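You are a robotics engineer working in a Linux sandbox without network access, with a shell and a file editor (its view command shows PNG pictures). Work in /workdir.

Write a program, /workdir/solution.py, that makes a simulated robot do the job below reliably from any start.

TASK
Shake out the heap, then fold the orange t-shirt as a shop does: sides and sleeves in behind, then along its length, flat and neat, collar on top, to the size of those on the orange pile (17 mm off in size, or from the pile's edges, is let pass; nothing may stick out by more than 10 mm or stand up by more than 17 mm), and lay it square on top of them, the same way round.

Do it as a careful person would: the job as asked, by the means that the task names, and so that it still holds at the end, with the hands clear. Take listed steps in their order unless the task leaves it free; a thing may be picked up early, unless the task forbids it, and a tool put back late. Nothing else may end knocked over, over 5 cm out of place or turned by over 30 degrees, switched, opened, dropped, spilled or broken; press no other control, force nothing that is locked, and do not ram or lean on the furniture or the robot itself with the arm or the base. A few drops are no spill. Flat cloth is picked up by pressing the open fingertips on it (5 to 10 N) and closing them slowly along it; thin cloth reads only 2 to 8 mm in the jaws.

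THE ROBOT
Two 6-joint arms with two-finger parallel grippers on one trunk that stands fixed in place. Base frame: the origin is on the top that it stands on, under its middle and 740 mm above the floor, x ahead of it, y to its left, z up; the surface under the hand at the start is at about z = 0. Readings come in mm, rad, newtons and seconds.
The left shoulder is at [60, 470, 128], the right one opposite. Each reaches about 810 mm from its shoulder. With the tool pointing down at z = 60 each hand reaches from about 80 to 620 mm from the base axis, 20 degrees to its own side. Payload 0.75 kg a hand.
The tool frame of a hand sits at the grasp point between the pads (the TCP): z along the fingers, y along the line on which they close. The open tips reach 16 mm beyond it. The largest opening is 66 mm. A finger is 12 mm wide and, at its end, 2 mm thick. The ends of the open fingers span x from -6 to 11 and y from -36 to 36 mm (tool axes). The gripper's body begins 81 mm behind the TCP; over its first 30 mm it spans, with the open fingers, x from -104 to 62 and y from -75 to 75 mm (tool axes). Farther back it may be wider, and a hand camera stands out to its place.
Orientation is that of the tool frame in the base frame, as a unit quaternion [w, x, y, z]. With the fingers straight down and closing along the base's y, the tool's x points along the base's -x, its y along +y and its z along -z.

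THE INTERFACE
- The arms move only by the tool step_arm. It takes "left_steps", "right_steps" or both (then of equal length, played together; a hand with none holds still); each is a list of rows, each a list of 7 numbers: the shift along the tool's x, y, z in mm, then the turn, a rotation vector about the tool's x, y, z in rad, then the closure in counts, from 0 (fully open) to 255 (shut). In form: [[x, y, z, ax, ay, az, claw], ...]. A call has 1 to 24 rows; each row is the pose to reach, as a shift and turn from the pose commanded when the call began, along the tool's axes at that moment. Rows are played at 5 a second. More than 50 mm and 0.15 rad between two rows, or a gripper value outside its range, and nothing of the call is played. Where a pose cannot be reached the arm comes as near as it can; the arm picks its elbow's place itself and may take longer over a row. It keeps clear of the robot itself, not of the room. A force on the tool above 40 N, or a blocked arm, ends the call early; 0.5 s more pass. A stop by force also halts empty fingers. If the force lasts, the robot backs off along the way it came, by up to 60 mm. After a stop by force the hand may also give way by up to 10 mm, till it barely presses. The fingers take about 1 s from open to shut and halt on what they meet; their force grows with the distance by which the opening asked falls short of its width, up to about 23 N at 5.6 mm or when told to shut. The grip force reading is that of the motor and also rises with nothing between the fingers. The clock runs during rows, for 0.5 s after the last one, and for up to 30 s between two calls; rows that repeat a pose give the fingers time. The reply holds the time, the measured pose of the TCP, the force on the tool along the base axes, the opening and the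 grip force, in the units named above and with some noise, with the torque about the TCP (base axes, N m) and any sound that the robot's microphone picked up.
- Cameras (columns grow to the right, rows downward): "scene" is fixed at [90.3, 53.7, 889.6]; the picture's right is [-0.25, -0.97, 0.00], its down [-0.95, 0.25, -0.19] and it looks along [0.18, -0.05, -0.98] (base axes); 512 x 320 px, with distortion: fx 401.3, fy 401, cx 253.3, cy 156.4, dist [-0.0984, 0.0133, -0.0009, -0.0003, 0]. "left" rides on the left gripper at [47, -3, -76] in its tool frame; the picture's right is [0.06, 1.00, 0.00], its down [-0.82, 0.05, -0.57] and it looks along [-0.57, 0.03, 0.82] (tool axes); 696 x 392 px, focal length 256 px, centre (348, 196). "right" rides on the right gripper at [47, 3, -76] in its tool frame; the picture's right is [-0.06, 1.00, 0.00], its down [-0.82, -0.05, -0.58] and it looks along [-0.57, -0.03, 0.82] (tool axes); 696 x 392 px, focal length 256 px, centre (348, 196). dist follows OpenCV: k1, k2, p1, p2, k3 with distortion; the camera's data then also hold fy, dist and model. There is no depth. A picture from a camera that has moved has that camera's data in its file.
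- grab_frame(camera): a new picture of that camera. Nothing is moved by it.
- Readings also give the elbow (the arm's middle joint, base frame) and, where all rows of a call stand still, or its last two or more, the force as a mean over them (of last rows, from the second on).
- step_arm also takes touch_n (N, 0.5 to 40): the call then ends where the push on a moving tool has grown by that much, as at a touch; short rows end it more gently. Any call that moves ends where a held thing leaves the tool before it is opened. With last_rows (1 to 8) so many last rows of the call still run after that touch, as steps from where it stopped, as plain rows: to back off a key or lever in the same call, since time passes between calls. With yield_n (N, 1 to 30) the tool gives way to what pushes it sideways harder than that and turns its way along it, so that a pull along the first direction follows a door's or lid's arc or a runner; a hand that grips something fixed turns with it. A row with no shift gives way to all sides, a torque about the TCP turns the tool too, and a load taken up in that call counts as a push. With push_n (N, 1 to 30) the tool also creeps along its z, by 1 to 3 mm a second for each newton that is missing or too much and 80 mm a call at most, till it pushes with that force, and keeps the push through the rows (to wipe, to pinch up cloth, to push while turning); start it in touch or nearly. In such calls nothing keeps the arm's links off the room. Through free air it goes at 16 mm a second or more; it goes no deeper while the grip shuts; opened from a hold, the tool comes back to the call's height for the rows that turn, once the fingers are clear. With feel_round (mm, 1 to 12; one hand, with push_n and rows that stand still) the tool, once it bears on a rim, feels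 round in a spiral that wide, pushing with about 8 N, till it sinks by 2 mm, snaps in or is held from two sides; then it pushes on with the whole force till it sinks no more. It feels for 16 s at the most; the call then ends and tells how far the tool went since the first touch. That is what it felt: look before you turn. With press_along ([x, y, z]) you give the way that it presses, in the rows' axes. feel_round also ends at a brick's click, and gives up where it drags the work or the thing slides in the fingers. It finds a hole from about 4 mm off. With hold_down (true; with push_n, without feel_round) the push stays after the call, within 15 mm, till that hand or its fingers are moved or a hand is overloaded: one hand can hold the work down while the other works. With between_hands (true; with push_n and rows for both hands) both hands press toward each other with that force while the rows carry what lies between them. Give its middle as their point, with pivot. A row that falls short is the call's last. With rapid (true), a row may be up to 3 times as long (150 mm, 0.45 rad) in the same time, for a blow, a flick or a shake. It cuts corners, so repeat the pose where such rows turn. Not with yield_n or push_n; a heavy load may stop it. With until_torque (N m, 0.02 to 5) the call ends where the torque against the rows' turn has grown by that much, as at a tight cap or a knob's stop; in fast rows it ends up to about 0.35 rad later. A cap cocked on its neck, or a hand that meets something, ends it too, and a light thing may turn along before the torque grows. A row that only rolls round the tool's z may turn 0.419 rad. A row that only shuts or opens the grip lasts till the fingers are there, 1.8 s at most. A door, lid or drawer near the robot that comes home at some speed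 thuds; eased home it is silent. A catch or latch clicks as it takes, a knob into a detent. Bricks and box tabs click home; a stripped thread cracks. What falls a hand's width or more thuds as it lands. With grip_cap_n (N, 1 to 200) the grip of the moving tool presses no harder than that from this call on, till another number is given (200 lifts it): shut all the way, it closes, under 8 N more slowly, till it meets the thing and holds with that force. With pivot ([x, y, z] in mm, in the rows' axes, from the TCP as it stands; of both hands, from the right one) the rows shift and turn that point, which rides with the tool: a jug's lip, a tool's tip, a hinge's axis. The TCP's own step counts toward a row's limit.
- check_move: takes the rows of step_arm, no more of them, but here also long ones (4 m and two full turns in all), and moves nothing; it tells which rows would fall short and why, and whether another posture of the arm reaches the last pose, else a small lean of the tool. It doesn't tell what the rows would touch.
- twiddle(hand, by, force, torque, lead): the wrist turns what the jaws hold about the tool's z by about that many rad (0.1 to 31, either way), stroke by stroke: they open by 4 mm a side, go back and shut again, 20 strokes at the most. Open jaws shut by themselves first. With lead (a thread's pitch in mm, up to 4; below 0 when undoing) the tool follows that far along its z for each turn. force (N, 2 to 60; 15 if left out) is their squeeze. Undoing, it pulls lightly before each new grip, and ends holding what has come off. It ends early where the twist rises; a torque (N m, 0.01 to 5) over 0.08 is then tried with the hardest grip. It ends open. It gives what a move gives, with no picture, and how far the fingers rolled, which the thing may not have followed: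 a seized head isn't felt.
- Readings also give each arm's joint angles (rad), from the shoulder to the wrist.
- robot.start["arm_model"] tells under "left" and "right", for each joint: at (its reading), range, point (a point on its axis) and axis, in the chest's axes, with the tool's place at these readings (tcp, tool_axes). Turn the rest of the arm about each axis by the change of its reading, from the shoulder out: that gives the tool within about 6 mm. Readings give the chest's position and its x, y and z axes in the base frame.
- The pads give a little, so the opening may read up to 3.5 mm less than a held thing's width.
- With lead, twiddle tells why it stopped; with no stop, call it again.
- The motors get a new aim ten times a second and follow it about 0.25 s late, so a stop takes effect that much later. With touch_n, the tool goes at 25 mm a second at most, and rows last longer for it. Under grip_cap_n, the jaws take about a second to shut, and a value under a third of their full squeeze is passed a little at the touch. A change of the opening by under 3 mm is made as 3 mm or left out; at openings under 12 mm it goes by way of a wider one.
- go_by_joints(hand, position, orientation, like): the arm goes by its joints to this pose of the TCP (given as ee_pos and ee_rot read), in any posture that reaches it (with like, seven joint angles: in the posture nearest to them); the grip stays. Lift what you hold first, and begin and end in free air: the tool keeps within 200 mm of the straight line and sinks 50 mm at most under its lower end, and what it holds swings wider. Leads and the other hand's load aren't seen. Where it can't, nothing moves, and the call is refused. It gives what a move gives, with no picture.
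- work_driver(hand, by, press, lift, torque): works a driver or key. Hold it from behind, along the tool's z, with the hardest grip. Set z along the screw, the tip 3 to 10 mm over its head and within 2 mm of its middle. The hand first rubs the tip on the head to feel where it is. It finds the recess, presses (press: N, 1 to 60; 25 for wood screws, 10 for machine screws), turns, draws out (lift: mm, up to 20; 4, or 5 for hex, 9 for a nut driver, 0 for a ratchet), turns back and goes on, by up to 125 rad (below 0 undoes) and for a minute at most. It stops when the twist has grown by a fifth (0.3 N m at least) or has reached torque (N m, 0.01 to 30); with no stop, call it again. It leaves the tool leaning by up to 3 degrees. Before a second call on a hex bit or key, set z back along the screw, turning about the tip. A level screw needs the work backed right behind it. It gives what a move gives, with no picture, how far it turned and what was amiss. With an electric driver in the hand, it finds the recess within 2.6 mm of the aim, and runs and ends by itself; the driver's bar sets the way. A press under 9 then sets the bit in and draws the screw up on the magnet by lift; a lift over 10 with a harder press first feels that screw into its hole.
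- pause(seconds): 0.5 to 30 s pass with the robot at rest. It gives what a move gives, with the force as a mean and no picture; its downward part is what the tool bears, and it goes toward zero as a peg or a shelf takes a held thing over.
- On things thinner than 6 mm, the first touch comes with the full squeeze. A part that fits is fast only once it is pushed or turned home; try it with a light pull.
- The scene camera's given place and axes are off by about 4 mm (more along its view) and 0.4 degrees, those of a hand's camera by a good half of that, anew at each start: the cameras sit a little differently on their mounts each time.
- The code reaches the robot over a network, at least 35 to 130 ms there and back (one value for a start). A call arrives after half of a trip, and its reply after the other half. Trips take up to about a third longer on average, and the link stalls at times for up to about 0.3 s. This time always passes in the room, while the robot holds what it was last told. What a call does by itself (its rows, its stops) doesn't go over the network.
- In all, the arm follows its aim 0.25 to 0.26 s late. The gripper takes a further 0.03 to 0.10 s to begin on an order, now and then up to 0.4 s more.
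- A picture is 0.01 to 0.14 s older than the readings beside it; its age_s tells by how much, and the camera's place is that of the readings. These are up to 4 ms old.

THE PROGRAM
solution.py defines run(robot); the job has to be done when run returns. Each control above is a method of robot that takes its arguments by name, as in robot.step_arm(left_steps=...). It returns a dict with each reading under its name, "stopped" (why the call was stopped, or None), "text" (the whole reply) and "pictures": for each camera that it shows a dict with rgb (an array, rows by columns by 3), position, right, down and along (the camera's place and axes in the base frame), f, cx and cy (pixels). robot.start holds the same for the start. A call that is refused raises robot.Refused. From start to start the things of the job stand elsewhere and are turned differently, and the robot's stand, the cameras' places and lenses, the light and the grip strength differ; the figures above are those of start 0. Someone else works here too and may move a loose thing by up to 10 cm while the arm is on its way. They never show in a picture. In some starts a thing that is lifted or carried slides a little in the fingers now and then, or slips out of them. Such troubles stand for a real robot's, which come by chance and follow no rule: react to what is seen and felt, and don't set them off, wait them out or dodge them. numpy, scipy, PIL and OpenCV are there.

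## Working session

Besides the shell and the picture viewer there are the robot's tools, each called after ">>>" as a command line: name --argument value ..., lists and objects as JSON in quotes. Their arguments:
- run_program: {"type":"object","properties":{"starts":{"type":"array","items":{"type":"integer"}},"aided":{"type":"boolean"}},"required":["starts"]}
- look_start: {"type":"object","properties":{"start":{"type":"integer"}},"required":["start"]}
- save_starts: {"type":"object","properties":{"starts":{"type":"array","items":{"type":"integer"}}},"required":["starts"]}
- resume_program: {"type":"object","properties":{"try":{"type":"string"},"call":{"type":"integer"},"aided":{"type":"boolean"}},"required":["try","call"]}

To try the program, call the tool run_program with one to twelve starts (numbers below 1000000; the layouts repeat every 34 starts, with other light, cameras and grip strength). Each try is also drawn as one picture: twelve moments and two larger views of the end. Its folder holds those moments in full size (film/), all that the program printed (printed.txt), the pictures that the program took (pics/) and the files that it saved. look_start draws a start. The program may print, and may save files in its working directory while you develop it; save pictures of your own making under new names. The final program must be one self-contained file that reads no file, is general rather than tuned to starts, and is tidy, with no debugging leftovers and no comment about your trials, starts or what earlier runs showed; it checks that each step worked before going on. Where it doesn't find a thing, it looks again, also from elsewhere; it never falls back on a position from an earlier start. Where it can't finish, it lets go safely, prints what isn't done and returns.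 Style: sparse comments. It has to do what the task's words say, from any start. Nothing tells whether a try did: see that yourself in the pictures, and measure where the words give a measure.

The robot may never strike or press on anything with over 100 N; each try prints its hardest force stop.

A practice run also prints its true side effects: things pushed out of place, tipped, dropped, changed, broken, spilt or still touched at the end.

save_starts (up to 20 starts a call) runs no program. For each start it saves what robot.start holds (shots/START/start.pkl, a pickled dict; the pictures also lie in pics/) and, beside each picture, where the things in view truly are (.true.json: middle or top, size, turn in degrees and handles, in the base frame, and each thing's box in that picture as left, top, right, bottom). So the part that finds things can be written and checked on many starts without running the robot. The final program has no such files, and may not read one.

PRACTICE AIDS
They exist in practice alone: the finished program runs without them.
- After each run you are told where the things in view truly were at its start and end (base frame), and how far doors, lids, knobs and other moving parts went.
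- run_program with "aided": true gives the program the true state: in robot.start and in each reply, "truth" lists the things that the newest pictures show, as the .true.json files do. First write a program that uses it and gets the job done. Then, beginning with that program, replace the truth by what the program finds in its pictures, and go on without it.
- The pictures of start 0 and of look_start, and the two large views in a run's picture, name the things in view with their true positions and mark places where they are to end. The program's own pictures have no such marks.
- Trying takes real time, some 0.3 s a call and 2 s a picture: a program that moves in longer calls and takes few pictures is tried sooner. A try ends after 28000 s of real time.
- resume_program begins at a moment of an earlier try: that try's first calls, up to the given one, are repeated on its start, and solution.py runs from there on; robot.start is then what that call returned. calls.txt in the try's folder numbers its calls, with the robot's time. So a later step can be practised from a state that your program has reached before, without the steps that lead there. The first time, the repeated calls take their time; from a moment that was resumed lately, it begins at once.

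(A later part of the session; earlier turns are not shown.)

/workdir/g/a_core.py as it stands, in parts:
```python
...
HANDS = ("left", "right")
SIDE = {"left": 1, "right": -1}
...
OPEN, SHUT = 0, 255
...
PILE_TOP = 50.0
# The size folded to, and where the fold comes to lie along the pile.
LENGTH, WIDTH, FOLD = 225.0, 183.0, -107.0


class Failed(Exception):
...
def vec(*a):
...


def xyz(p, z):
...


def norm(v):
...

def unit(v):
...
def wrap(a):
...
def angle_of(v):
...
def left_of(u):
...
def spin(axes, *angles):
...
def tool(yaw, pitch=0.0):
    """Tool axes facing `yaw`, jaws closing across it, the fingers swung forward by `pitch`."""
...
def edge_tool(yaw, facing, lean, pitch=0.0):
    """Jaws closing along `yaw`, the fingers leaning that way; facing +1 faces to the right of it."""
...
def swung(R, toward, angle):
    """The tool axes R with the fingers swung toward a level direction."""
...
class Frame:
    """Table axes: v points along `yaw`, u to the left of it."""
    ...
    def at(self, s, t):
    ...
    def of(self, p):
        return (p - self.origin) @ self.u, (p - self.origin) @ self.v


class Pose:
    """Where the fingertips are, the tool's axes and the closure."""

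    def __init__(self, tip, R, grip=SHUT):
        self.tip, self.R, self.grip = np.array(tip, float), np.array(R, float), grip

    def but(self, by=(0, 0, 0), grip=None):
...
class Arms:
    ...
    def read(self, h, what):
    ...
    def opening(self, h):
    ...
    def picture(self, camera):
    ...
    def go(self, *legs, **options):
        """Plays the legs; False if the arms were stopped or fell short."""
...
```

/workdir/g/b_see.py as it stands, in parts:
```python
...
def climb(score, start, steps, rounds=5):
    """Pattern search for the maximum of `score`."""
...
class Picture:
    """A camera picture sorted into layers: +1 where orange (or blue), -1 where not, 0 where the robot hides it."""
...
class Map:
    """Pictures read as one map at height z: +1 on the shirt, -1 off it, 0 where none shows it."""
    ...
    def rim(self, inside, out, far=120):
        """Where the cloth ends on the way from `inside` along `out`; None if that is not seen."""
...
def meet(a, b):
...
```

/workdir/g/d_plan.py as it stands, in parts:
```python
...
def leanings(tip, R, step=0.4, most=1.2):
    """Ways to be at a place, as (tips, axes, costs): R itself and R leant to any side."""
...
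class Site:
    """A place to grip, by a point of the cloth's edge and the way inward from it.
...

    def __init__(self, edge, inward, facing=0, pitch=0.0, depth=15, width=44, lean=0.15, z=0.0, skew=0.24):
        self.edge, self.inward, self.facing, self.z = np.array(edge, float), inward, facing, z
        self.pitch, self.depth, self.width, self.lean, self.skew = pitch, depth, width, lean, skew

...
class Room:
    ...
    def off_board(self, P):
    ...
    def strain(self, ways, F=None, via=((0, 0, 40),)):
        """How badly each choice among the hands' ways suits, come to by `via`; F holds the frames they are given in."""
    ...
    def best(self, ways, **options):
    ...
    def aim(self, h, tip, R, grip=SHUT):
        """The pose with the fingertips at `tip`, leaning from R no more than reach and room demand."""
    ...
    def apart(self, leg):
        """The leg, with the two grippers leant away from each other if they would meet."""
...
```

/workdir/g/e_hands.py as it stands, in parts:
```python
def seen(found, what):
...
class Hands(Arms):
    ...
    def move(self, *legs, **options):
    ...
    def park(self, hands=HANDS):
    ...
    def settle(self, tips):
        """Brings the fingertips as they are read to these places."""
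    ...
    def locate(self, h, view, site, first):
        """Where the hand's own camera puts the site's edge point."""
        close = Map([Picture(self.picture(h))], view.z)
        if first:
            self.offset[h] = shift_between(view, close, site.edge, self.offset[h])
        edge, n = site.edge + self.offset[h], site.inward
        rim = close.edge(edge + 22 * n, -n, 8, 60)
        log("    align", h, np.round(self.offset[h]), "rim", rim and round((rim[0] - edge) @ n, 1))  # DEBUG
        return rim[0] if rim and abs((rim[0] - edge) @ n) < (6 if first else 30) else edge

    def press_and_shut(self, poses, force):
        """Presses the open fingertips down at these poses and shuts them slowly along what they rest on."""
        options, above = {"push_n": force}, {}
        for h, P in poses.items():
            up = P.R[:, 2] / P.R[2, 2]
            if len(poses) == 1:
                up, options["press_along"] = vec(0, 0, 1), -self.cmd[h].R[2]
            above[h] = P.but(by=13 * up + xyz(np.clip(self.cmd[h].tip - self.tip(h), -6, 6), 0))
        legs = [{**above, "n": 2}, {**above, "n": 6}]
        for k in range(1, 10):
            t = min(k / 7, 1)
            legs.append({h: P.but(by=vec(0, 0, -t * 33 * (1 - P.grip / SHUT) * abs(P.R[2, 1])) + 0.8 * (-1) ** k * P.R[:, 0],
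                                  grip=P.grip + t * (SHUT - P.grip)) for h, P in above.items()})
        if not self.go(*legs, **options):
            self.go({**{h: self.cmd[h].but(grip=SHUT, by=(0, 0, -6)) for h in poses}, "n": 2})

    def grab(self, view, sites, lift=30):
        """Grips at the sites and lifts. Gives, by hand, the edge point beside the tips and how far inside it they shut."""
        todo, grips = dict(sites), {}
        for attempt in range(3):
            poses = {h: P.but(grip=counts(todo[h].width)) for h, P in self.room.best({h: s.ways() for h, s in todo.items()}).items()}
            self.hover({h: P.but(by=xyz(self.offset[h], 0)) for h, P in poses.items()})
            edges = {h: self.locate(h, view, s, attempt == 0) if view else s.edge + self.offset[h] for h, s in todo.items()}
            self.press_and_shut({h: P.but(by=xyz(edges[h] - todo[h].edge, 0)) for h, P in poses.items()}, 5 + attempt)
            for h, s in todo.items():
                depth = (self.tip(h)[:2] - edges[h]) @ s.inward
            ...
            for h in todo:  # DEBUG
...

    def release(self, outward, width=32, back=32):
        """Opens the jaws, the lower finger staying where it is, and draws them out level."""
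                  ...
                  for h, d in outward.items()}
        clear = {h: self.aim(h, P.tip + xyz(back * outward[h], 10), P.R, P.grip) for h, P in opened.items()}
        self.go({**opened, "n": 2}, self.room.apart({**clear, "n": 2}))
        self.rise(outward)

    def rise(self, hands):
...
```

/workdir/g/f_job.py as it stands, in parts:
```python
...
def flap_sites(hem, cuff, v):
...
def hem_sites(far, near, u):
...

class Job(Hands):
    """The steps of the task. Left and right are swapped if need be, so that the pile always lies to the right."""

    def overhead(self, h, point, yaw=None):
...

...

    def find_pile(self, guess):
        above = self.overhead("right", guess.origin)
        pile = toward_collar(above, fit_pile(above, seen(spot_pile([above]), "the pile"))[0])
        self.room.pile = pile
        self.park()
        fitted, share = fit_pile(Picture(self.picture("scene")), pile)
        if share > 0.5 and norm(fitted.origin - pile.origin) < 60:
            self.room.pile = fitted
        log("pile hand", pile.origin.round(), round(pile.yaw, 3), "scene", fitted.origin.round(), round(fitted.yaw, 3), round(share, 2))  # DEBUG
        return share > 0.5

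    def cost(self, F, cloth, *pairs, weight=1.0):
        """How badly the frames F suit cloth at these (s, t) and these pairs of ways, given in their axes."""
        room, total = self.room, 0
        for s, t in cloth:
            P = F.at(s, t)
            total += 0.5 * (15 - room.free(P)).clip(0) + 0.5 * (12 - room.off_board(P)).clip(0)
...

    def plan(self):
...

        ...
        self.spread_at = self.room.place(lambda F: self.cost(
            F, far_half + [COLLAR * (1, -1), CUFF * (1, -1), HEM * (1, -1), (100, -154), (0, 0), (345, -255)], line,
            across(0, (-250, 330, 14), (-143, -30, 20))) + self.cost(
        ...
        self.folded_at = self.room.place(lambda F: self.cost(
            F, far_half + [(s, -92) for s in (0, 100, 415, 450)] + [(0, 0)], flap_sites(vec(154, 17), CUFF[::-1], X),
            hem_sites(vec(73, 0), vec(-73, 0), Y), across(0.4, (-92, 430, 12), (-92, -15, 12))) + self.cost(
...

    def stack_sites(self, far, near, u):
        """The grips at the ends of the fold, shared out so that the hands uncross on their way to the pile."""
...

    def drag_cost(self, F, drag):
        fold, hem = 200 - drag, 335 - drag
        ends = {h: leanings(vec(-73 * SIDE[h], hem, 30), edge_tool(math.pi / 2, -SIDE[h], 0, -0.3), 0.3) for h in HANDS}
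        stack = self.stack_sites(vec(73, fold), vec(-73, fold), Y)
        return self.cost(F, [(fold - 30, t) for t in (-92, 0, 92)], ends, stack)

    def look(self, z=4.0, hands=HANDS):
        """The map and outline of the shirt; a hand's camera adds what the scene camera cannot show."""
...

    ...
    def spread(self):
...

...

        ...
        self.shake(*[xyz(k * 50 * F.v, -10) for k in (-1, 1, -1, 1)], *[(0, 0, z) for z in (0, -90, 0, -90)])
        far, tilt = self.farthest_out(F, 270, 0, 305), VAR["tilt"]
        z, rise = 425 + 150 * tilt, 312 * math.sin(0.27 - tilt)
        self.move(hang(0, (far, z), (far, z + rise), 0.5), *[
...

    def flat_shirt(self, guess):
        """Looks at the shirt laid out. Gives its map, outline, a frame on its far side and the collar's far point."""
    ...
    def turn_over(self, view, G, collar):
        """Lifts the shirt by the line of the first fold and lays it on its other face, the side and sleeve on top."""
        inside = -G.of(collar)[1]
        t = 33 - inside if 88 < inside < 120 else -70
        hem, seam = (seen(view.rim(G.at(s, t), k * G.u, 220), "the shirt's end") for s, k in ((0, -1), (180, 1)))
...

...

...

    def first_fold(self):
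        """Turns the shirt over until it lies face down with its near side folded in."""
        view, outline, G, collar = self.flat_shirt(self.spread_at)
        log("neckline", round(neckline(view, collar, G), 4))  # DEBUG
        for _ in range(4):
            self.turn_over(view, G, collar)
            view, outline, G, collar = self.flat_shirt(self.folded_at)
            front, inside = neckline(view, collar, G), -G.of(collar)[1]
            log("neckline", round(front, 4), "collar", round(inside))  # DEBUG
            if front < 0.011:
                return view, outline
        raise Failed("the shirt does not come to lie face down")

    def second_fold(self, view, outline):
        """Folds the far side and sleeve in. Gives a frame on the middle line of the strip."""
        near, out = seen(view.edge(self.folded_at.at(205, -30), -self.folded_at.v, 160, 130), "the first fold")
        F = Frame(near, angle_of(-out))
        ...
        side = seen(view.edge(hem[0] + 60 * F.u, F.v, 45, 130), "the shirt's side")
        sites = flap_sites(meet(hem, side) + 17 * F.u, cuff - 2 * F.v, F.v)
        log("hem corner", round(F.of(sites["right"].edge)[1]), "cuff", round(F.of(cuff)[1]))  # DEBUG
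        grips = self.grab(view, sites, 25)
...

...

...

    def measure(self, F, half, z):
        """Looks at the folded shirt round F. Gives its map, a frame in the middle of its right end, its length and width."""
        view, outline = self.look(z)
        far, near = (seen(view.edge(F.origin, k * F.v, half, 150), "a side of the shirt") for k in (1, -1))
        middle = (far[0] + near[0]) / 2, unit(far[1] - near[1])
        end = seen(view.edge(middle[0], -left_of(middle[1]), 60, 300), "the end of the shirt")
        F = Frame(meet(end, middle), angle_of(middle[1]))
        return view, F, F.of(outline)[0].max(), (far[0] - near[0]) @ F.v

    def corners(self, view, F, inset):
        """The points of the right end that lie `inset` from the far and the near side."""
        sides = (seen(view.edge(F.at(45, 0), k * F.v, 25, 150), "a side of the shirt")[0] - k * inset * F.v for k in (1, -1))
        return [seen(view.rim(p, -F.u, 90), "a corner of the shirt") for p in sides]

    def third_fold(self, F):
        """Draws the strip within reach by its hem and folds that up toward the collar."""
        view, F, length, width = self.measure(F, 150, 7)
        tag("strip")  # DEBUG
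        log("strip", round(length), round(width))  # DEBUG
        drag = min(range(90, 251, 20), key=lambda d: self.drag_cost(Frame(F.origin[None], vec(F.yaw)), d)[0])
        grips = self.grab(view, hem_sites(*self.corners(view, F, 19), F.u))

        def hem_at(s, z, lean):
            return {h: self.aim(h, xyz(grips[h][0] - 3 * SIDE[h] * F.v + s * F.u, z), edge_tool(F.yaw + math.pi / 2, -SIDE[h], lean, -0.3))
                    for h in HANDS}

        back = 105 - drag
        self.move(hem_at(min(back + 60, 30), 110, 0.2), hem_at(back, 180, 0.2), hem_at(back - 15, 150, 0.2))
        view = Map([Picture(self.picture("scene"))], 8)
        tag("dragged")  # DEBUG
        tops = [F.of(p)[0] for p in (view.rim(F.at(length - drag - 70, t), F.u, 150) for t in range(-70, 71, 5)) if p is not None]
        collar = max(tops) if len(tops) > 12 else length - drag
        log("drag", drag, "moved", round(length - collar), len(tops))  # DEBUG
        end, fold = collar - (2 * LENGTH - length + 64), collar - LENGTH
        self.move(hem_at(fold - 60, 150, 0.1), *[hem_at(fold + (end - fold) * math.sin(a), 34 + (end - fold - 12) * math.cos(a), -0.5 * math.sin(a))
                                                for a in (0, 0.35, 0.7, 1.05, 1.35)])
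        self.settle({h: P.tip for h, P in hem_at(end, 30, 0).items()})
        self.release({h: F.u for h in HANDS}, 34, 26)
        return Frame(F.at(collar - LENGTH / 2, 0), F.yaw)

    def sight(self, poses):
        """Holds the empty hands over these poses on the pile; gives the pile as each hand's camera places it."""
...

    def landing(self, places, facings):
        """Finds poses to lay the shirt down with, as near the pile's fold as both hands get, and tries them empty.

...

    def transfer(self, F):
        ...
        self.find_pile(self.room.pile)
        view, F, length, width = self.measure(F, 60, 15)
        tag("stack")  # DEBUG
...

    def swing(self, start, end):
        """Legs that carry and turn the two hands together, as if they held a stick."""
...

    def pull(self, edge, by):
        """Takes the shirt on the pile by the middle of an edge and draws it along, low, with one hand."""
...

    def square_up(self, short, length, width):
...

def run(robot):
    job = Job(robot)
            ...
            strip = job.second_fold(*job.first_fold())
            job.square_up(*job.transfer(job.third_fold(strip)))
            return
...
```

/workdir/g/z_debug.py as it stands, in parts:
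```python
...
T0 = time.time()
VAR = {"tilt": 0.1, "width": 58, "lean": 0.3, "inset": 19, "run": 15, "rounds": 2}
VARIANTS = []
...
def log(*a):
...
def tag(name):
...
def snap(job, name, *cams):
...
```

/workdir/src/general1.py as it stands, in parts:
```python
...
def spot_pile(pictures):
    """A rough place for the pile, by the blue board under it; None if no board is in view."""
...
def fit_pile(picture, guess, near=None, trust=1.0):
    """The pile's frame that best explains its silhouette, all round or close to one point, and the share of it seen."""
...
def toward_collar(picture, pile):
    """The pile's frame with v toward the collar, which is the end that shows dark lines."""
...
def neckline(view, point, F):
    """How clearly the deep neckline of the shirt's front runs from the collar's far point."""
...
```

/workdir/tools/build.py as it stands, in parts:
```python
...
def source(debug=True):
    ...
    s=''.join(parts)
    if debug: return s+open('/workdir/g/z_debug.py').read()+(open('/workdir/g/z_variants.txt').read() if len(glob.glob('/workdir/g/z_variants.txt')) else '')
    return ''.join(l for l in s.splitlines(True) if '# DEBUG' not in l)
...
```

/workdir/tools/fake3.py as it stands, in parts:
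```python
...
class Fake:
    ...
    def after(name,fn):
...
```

View /workdir/view/a.png

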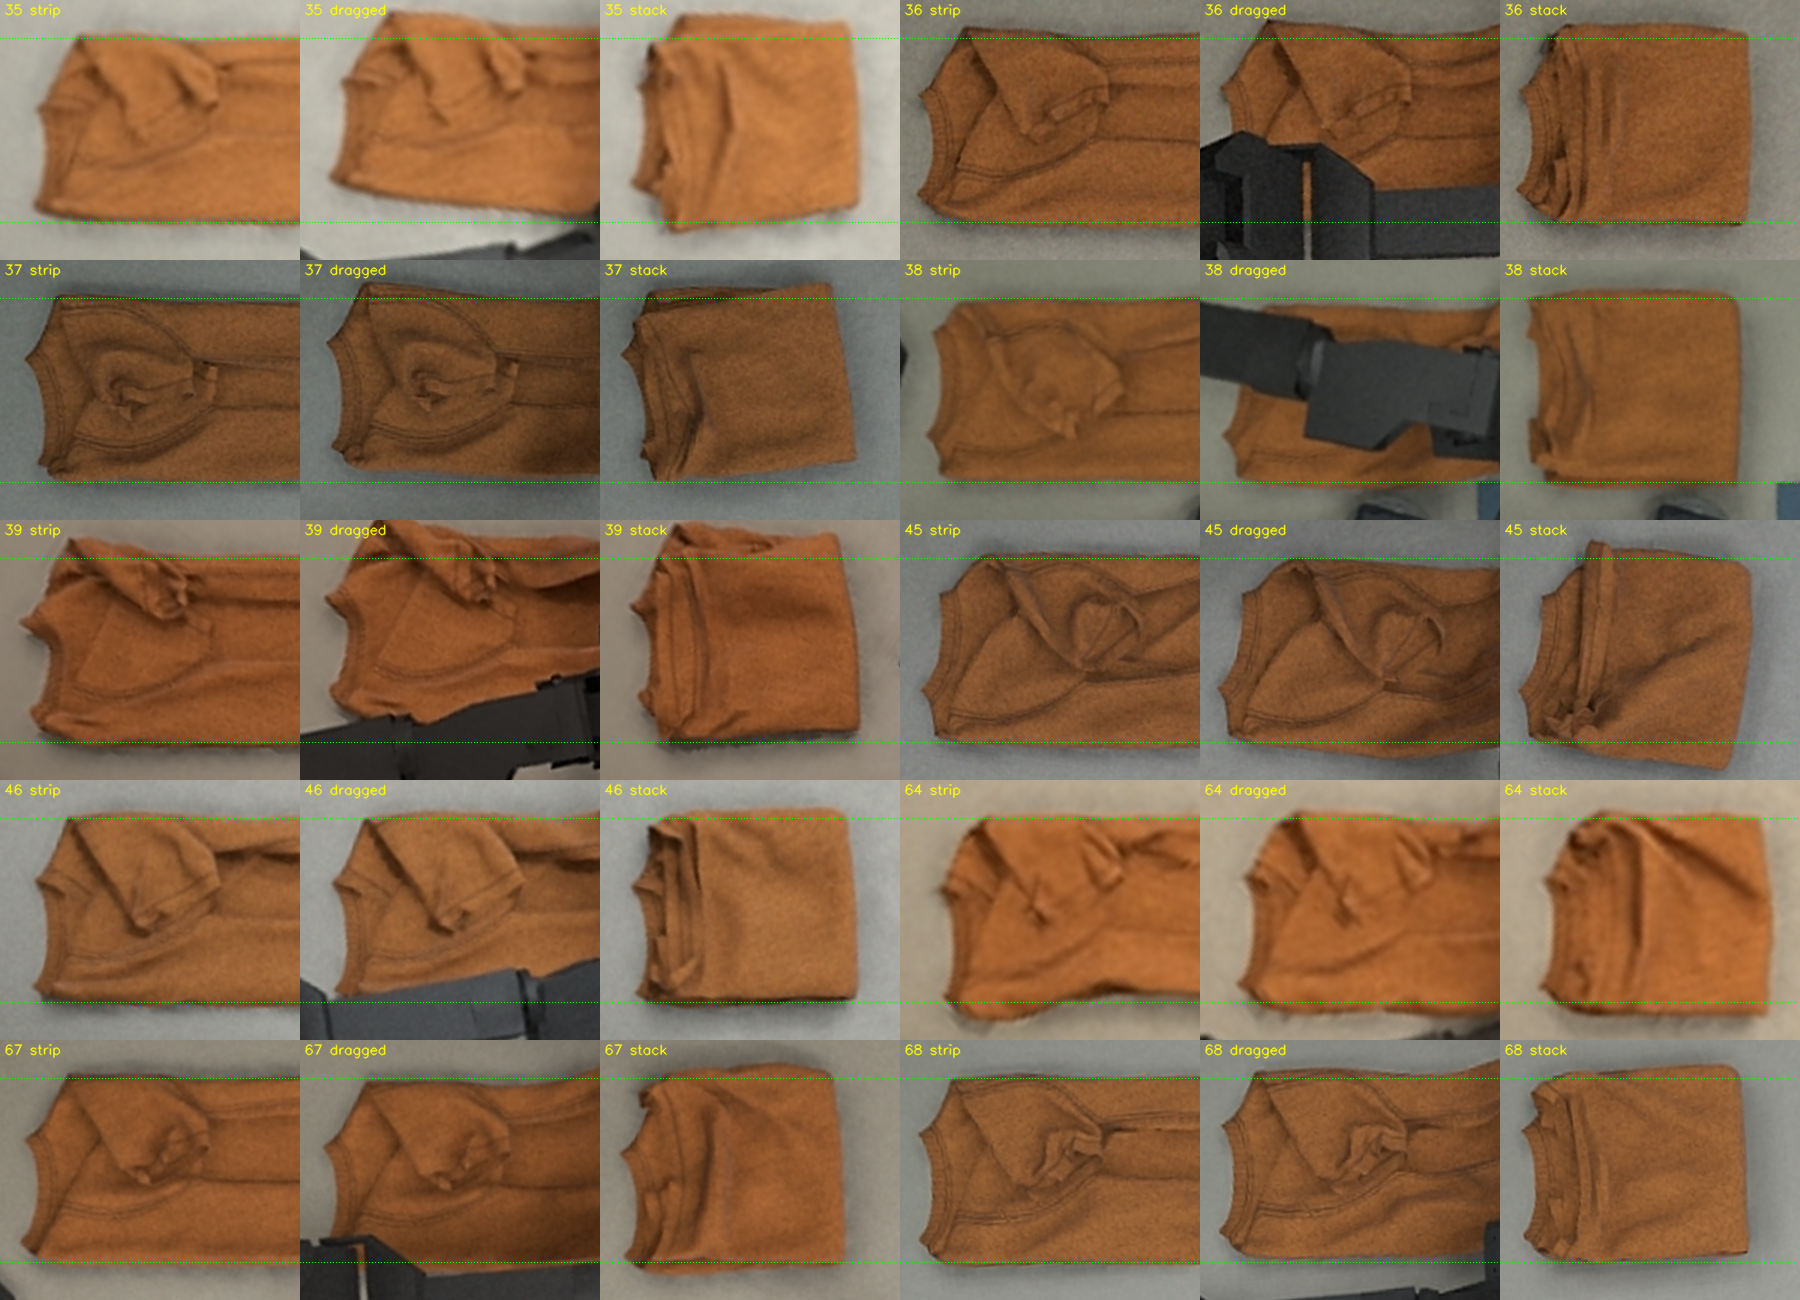

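```bash
cd /workdir; cp -r g src/g_batch1; python3 - <<'E'
import re
def sub(f,a,b,n=1):
    s=open(f).read(); assert s.count(a)>=1,(f,a); open(f,'w').write(s.replace(a,b) if n==0 else s.replace(a,b,n))
def between(f,a,b,new):
    s=open(f).read(); i=s.index(a); j=s.index(b,i); open(f,'w').write(s[:i]+new+s[j:])

sub('g/a_core.py','''# The size folded to, and where the fold comes to lie along the pile.
LENGTH, WIDTH, FOLD = 225.0, 183.0, -107.0
''','''# The size folded to, and how far from the fold a folded shirt turns when it is towed by that.
LENGTH, WIDTH, AXLE = 225.0, 181.0, 155.0
''')
sub('g/a_core.py','''        return (p - self.origin) @ self.u, (p - self.origin) @ self.v
''','''        return (p - self.origin) @ self.u, (p - self.origin) @ self.v

    def moved(self, s, t=0.0, turn=0.0):
        return Frame(self.origin + np.asarray(s)[..., None] * self.u + np.asarray(t)[..., None] * self.v, self.yaw + turn)

    def towed(self, turn, pull=0.0):
        """The frame of a folded shirt whose fold is swung round and then drawn along."""
        return self.moved(AXLE, 0, turn).moved(-AXLE - pull)
''')
open('g/b_see.py','a').write('''

def follow(before, after, F, guess):
    """Where the end of cloth at the origin of F has gone from one map to the next."""
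    s, t = np.meshgrid(np.arange(-150, 40, 3.0), np.arange(-130, 131, 3.0))
    known = before.at(F.at(s, t))

    def score(x):
        both = known * after.at(guess.moved(x[0], x[1], x[2] / 100).at(s, t))
        return (both - abs(both)).sum() - 0.02 * (x * x) @ (1, 1, 30)

    x = climb(score, (0, 0, 0), (12, 12, 6))[0]
    return guess.moved(x[0], x[1], x[2] / 100)
''')
sub('g/d_plan.py','z=0.0, skew=0.24):','z=0.0, skew=0.24, scoop=0.0):')
sub('g/d_plan.py','self.pitch, self.depth, self.width, self.lean, self.skew = pitch, depth, width, lean, skew','self.pitch, self.depth, self.width, self.lean, self.skew, self.scoop = pitch, depth, width, lean, skew, scoop')
sub('g/e_hands.py','close = Map([Picture(self.picture(h))], view.z)','close = Map([Picture(self.picture(h))], min(view.z, 6))')
sub('g/e_hands.py','''    def press_and_shut(self, poses, force):''','''    def press_and_shut(self, poses, force, scoops):''')
sub('g/e_hands.py','''by=vec(0, 0, -t * 33 * (1 - P.grip / SHUT) * abs(P.R[2, 1])) + 0.8''','''by=t * xyz(scoops[h], -33 * (1 - P.grip / SHUT) * abs(P.R[2, 1])) + 0.8''')
sub('g/e_hands.py','''for h, P in poses.items()}, 5 + attempt)''','''for h, P in poses.items()}, 5 + attempt,
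                                {h: s.scoop * s.inward for h, s in todo.items()})''')
sub('g/e_hands.py','''        clear = {h: self.aim(h, P.tip + xyz(back * outward[h], 10), P.R, P.grip) for h, P in opened.items()}
        self.go({**opened, "n": 2}, self.room.apart({**clear, "n": 2}))
''','''        clear = {}
        for h, P in opened.items():
            tip = P.tip + xyz(back * outward[h], 10)
            if self.room.off_board(tip[:2]) < 22:
                tip[2] = max(tip[2], 45)
            clear[h] = self.aim(h, tip, P.R, P.grip)
        self.go({**opened, "n": 2}, self.room.apart({**clear, "n": 3}))
''')

f='g/f_job.py'
sub(f,'''class Job(Hands):''','''def fold_site(F, facing, z=0.0):
    return Site(F.origin, F.u, facing, width=56, lean=0.3, z=z)


class Job(Hands):''')
between(f,'    def find_pile(self, guess):','    def cost(','''    def find_pile(self, guess):
        """Finds the pile from above with a hand's camera and, where it shows, in the scene camera's picture."""
        above = self.overhead("right", guess.origin)
        pile = seen(spot_pile([above]), "the pile")
        if self.room.pile:
            pile = fit_pile(above, Frame(pile.origin, guess.yaw + wrap(4 * (pile.yaw - guess.yaw)) / 4))[0]
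        else:
            pile = toward_collar(above, fit_pile(above, pile)[0])
        self.room.pile, self.bare_pile = pile, (above, pile)
        self.park()
        fitted, share = fit_pile(Picture(self.picture("scene")), pile)
        if share > 0.5 and norm(fitted.origin - pile.origin) < 60:
            self.room.pile = fitted
        log("pile hand", pile.origin.round(), round(pile.yaw, 3), "scene", fitted.origin.round(), round(fitted.yaw, 3), round(share, 2))  # DEBUG

''')
sub(f,'''(100, -154), (0, 0), (345, -255)], line,''','''(100, -154), (-25, 0), (-25, 91), (345, -255)], line,''')
sub(f,'''[(s, -92) for s in (0, 100, 415, 450)] + [(0, 0)], flap_sites''','''[(s, -92) for s in (-30, 100, 415, 450)] + [(-10, 0), (-15, 130)], flap_sites''')
between(f,'    def stack_sites(','    def look(','''    def drag_cost(self, F, drag):
        def hem(s, z):
            return {h: leanings(vec(-73 * SIDE[h], s - drag, z), edge_tool(math.pi / 2, -SIDE[h], 0, -0.3), 0.3) for h in HANDS}

        return self.cost(F, [(170 - drag, t) for t in (-92, 0, 92)], hem(335, 30)) + self.cost(F, [], hem(90, 150), weight=0.5)

''')
sub(f,'''VAR["tilt"]
''','''0.3
''')
sub(f,'''t = 33 - inside if 88 < inside < 120 else -70''','''t = 48 - inside if 94 < inside < 112 else -55''')
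between(f,'    def first_fold(self):','    def second_fold(','''    def first_fold(self):
        """Turns the shirt over until it lies face down with its near side folded in."""
        view, outline, G, collar = self.flat_shirt(self.spread_at)
        face_up = neckline(view, collar, G) > 0.02
        log("neckline", round(neckline(view, collar, G), 4))  # DEBUG
        for _ in range(4):
            self.turn_over(view, G, collar)
            view, outline, G, collar = self.flat_shirt(self.folded_at)
            # The sleeve folded in may hide the neckline, so what showed before the turn counts as well.
            face_up = not face_up or neckline(view, collar, G) > 0.025
            log("neckline", round(neckline(view, collar, G), 4))  # DEBUG
            if not face_up:
                return view, outline
        raise Failed("the shirt does not come to lie face down")

''')
sub(f,'''        sites = flap_sites(meet(hem, side) + 17 * F.u, cuff - 2 * F.v, F.v)
''','''        cuff = seen(view.rim(cuff - VAR["cuff"] * F.u - 60 * F.v, F.v, 80), "the cuff")
        sites = flap_sites(meet(hem, side) + 17 * F.u, cuff - 2 * F.v, F.v)
''')
between(f,'    def measure(self','    def sight(self','''    def measure(self, F, half, z):
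        """Looks at the folded shirt round F. Gives its map, a frame in the middle of the end away from the collar, its length and width."""
        view, outline = self.look(z)
        far, near = (seen(view.edge(F.origin, k * F.v, half, 150), "a side of the shirt") for k in (1, -1))
        middle = (far[0] + near[0]) / 2, unit(far[1] - near[1])
        end = seen(view.edge(middle[0], -left_of(middle[1]), 60, 300), "the end of the shirt")
        F = Frame(meet(end, middle), angle_of(middle[1]))
        return view, F, F.of(outline)[0].max(), (far[0] - near[0]) @ F.v

    def corners(self, view, F, s, way, inset):
        """The points, `inset` from the far and the near side, of the end that lies the given way from `s`."""
        sides = (seen(view.edge(F.at(s, 0), k * F.v, 25, 150), "a side of the shirt")[0] - k * inset * F.v for k in (1, -1))
        return [seen(view.rim(p, way * F.u, 110), "a corner of the shirt") for p in sides]

    def third_fold(self, F):
        """Draws the strip within reach by its hem and folds that up to the shoulders."""
        view, F, length, width = self.measure(F, 150, 7)
        tag("strip")  # DEBUG
        log("strip", round(length), round(width))  # DEBUG
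        drag = min(range(90, 251, 20), key=lambda d: self.drag_cost(Frame(F.origin[None], vec(F.yaw)), d)[0])
        sites = hem_sites(*self.corners(view, F, 45, -1, 19), F.u)
        held = {h: F.of(edge - self.offset[h]) for h, (edge, _) in self.grab(view, sites).items()}

        def hem_at(G, s, z, lean):
            return {h: self.aim(h, xyz(G.at(s + held[h][0], held[h][1] - SIDE[h]) + self.offset[h], z),
                                edge_tool(G.yaw + math.pi / 2, -SIDE[h], lean, -0.3)) for h in HANDS}

        back = 105 - drag
        self.move(hem_at(F, min(back + 60, 30), 110, 0.2), hem_at(F, back, 180, 0.2), hem_at(F, back - 15, 150, 0.2))
        G = follow(view, Map([Picture(self.picture("scene"))], 7), F.moved(length), F.moved(length - drag)).moved(-length)
        tag("dragged")  # DEBUG
        log("drag", drag, "moved", np.round(F.of(G.at(length, 0))) - (length, 0), round(G.yaw - F.yaw, 3))  # DEBUG
        fold = length - LENGTH
        flap = fold - VAR["roll"]
        self.move(hem_at(G, fold - 60, 150, 0.1), *[
            hem_at(G, fold + flap * math.sin(a), 34 + (flap - 12) * math.cos(a), -0.5 * math.sin(a)) for a in (0, 0.35, 0.7, 1.05, 1.35)])
        self.settle({h: P.tip for h, P in hem_at(G, fold + flap, 30, 0).items()})
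        self.release({h: G.u for h in HANDS}, 34, 36)
        return G.moved(length - LENGTH / 2)

    def shoulder_sites(self, far, near, u):
        """The grips at the two shoulders, shared out so that the hands do not cross on their way to the pile."""
        hands = HANDS if self.room.pile.u[1] > 0 else HANDS[::-1]
        return {h: Site(p, -u, facing, 0.45, width=VAR["width"], lean=VAR["lean"], skew=0.2, scoop=VAR["scoop"])
                for h, p, facing in zip(hands, (far, near), (1, -1))}

    def tow(self, view, F, turn, pull, turn_on, z=0.0):
        """Takes the folded shirt by the middle of its fold, swings that round, draws it along and swings it on."""
        bend = F.towed(turn, pull)
        path = [F.towed(k * turn) for k in (0.25, 0.5, 0.75, 1)] + [bend.towed(k * turn_on) for k in (0, 0.25, 0.5, 0.75, 1)]
        site = min((fold_site(F, facing, z) for facing in (1, -1)), key=lambda site: sum(
            self.room.strain({"right": fold_site(G, site.facing, z).ways()}).min() for G in (F, *path[1::2], path[-1])))
        edge, depth = self.grab(view, {"right": site}, 22)["right"]
        (s, t), R = F.of(edge - self.offset["right"]), self.cmd["right"].R
        legs = [{"right": self.aim("right", xyz(G.at(s + depth, t) + self.offset["right"], z + 22), spin("ZY", G.yaw - F.yaw, 0) @ R)} for G in path]
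        self.move(*legs)
        self.settle({"right": xyz(legs[-1]["right"].tip, z + 12)})
        snap(self, "towed", "right")  # DEBUG
        self.release({"right": -path[-1].u}, 44, 30)
        return path[-1]

    def bring_round(self, F):
        """Tows the folded shirt to where both hands reach its shoulders. Gives a frame in its middle."""
        turn, pull, turn_on = (a.ravel() for a in np.meshgrid(np.arange(-1.6, 1.7, 0.2), np.arange(0, 200, 30), np.arange(-1.2, 1.3, 0.3)))
        effort = 10 * (abs(turn) + abs(turn_on)) + 0.06 * pull
        sites = self.shoulder_sites(vec(70, 210), vec(-70, 210), Y)
        lifted = {h: leanings(xyz(s.edge - 110 * Y, 270), edge_tool(-math.pi / 2, s.facing, 0, 0.45), 0.3, 0.9) for h, s in sites.items()}
        corners, hand = [(s, t) for s in (-15, 110, 220) for t in (-92, 92)] + [(-30, 0)], {"right": leanings(vec(0, 20, 20), tool(0))}
        for _ in range(3):
            _, F, _, _ = view, F, length, width = self.measure(F, 60, 15)
            tag("stack")  # DEBUG
            bend = F.towed(turn, pull)
            end = bend.towed(turn_on)
            cost = self.cost(end, corners, sites) + self.cost(end, [], lifted, weight=0.5)
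            cost += (effort > 0.1) * (25 + effort + 0.5 * sum(self.cost(G, corners, hand) for G in (F.towed(turn / 2), bend, end)))
            k = cost.argmin()
            log("stack", round(length), round(width), F.origin.round(), round(F.yaw, 2), "tow", round(turn[k], 1), pull[k], round(turn_on[k], 1), "cost", round(cost[k]), "to", end.origin[k].round())  # DEBUG
            if effort[k] < 0.1:
                break
            F = self.tow(view, F, turn[k], pull[k], turn_on[k]).moved(length / 2)
        else:
            return F
        return F.moved(length / 2)

''')
sub(f,'''            _, F, _, _ = view, F, length, width = self.measure(F, 60, 15)''','''            view, F, length, width = self.measure(F, 60, 15)''')
between(f,'    def landing(self','    def swing(self','''    def landing(self, sides):
        """Finds poses to lay the shoulders down with, as near their place on the pile as both hands get, and tries them empty.

        Gives them, each hand's offset there, and by how much they fall short across and along the pile."""
        room, pile, ways, starts = self.room, self.room.pile, {}, {}
        skew, pitch, lean = (a.ravel() for a in np.meshgrid((-0.2, 0, 0.2), np.arange(0.25, 1.1, 0.2), (0, 0.3, 0.55, 0.8)))
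        for h, k in sides.items():
            ways[h] = (np.tile(xyz(pile.at(70 * k, 80), PILE_TOP + 12), (len(skew), 1)), edge_tool(pile.yaw + math.pi + skew, -k, lean, pitch),
                       20 * abs(skew) + 20 * abs(pitch - 0.45) + 20 * abs(lean - VAR["lay"]))
            starts[h] = leanings(xyz(pile.at(70 * k, -100), 245), edge_tool(pile.yaw + math.pi, -k, 0, 0.45), 0.2, 1.4)
        s, t = (a.ravel() for a in np.meshgrid((-75, -50, -25, 0, 25, 50, 75), (0, *range(40, 181, 20))))
        shifted, via = Frame(pile.at(s, t) - pile.origin, 0 * s), [xyz(50 * pile.v, 15)]
        cost = room.strain(ways, shifted, via).min((-1, -2)) + 0.5 * room.strain(starts, shifted, ()).min((-1, -2))
        cost += 0.12 * t + 30 * (t > 0) + 0.3 * abs(s) + 3 * (abs(s) - 0.45 * t).clip(0)
        for _ in range(4):
            k = cost.argmin()
            log("landing short", s[k], t[k], "cost", round(cost[k]))  # DEBUG
            poses = room.best({h: (tips + xyz(shifted.origin[k], 0), R, c) for h, (tips, R, c) in ways.items()}, via=via)
            try:
                return poses, self.sight(poses), (s[k], t[k])
            except Failed:
                self.rise(HANDS)
                cost[(abs(s) <= abs(s[k])) & (t <= t[k] + 20)] = np.inf
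        raise Failed("the hands do not reach the pile together")

    def transfer(self, F):
        """Lifts the folded shirt by shoulders and hem together and lays it face up on the pile."""
        self.find_pile(self.room.pile)
        pile = self.room.pile
        ends, shifts, short = self.landing({h: s.facing for h, s in self.shoulder_sites(X, X, Y).items()})
        view, F, length, width = self.measure(F, 60, 15)
        tag("ready")  # DEBUG
        sites = self.shoulder_sites(*self.corners(view, F, length - 75, 1, VAR["inset"]), F.u)
        log("ready", round(length), round(width), [np.round(F.of(s.edge)).tolist() for s in sites.values()])  # DEBUG
        grips = self.grab(view, sites, 45)
        held = {h: F.of(edge - depth * F.u - self.offset[h]) for h, (edge, depth) in grips.items()}
        for h, (s, t) in held.items():
            ends[h] = Pose(xyz(pile.at(short[0] + t + np.sign(t), short[1] + 5 - length / 2 + s) + shifts[h], PILE_TOP + 12), ends[h].R)
        hang, starts = np.mean([s for s, _ in held.values()]), dict(self.cmd)
        self.move(*[{h: self.aim(h, xyz(P.tip - xyz(s * F.u, 0), z), P.R) for h, P in starts.items()} for s, z in ((40, 130), (110, hang + 85))])
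        snap(self, "lifted")  # DEBUG

        def laying(k, z):
            return {h: self.aim(h, P.tip + xyz(-(hang + VAR["run"]) * (1 - k**0.8) * pile.v, z),
                                swung(P.R, pile.v, VAR["lay"] * (1 - k))) for h, P in ends.items()}

        self.move(*self.swing(self.cmd, laying(0.4, hang + 25)), laying(0, hang + 20))
        snap(self, "hung", *HANDS)  # DEBUG
        self.move(laying(0, hang - 4))
        self.settle({h: self.cmd[h].tip for h in HANDS})
        self.laid = True
        self.move(*[laying(k, (hang - 12) * (1 - k) + 8 * k) for k in np.linspace(0.06, 0.96, 10)])
        self.settle({h: P.tip for h, P in ends.items()})
        snap(self, "landed", *HANDS)  # DEBUG
        self.release({h: pile.v for h in HANDS}, VAR["open"], 60)
        return short, length

''')
between(f,'    def pull(self','def run(robot)','''    def square_up(self, short, length):
        pile, (s, t) = self.room.pile, short
        self.park()
        snap(self, "laid")  # DEBUG
        if t:
            self.overhead("right", pile.origin)  # DEBUG
            F = Frame(pile.at(s, t + 5 - length / 2), pile.yaw - math.pi / 2)
            end = self.room.best({"right": fold_site(F.moved(-t, s), 1, PILE_TOP).ways()})
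            self.offset["right"] = self.sight(end)["right"]
            turn = math.atan2(s, t)
            self.tow(None, F, turn, math.hypot(s, t), -turn, PILE_TOP)
            self.park()
        self.overhead("right", pile.origin)
        self.park()
        snap(self, "end")  # DEBUG

    def put_down(self):
        """Lowers whatever the hands hold, lets go of it and clears them away."""
        hands, self.holding = [h for h in self.holding if self.opening(h) >= 1.2], set()
        low = {h: self.aim(h, xyz(self.cmd[h].tip, min(self.cmd[h].tip[2], 95)), self.cmd[h].R) for h in hands}
        if low:
            self.go(self.room.apart(low))
        self.go({**{h: self.cmd[h].but(grip=OPEN) for h in HANDS}, "n": 3})
        self.rise(HANDS)
        with contextlib.suppress(Failed):
            self.park()


''')
sub(f,'''            job.square_up(*job.transfer(job.third_fold(strip)))''','''            job.square_up(*job.transfer(job.bring_round(job.third_fold(strip))))''')
sub('g/z_debug.py','VAR = {"tilt": 0.1, "width": 58, "lean": 0.3, "inset": 19, "run": 15, "rounds": 2}','VAR = {"width": 60, "lean": 0.3, "scoop": 10, "inset": 23, "run": 15, "lay": 0.55, "open": 40, "cuff": 0, "roll": 58, "rounds": 2}')
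E
: > g/z_variants.txt; cat tools/variants.py; grep -n "FOLD\b" g/*.py
```

```text
import sys,pickle,numpy as np
# variants.py "{start:{...},...}"
V=eval(sys.argv[1]);ids={}
for k,n in enumerate(V):
    ids[int(np.asarray(pickle.load(open(f'/workdir/shots/{n}/start.pkl','rb'))['pictures']['scene']['position']).dot([7,13,29]))]=k
assert len(ids)==len(V)
open('/workdir/g/z_variants.txt','w').write(f'VARIANTS = {list(V.values())}\nIDS = {ids}\n')
```

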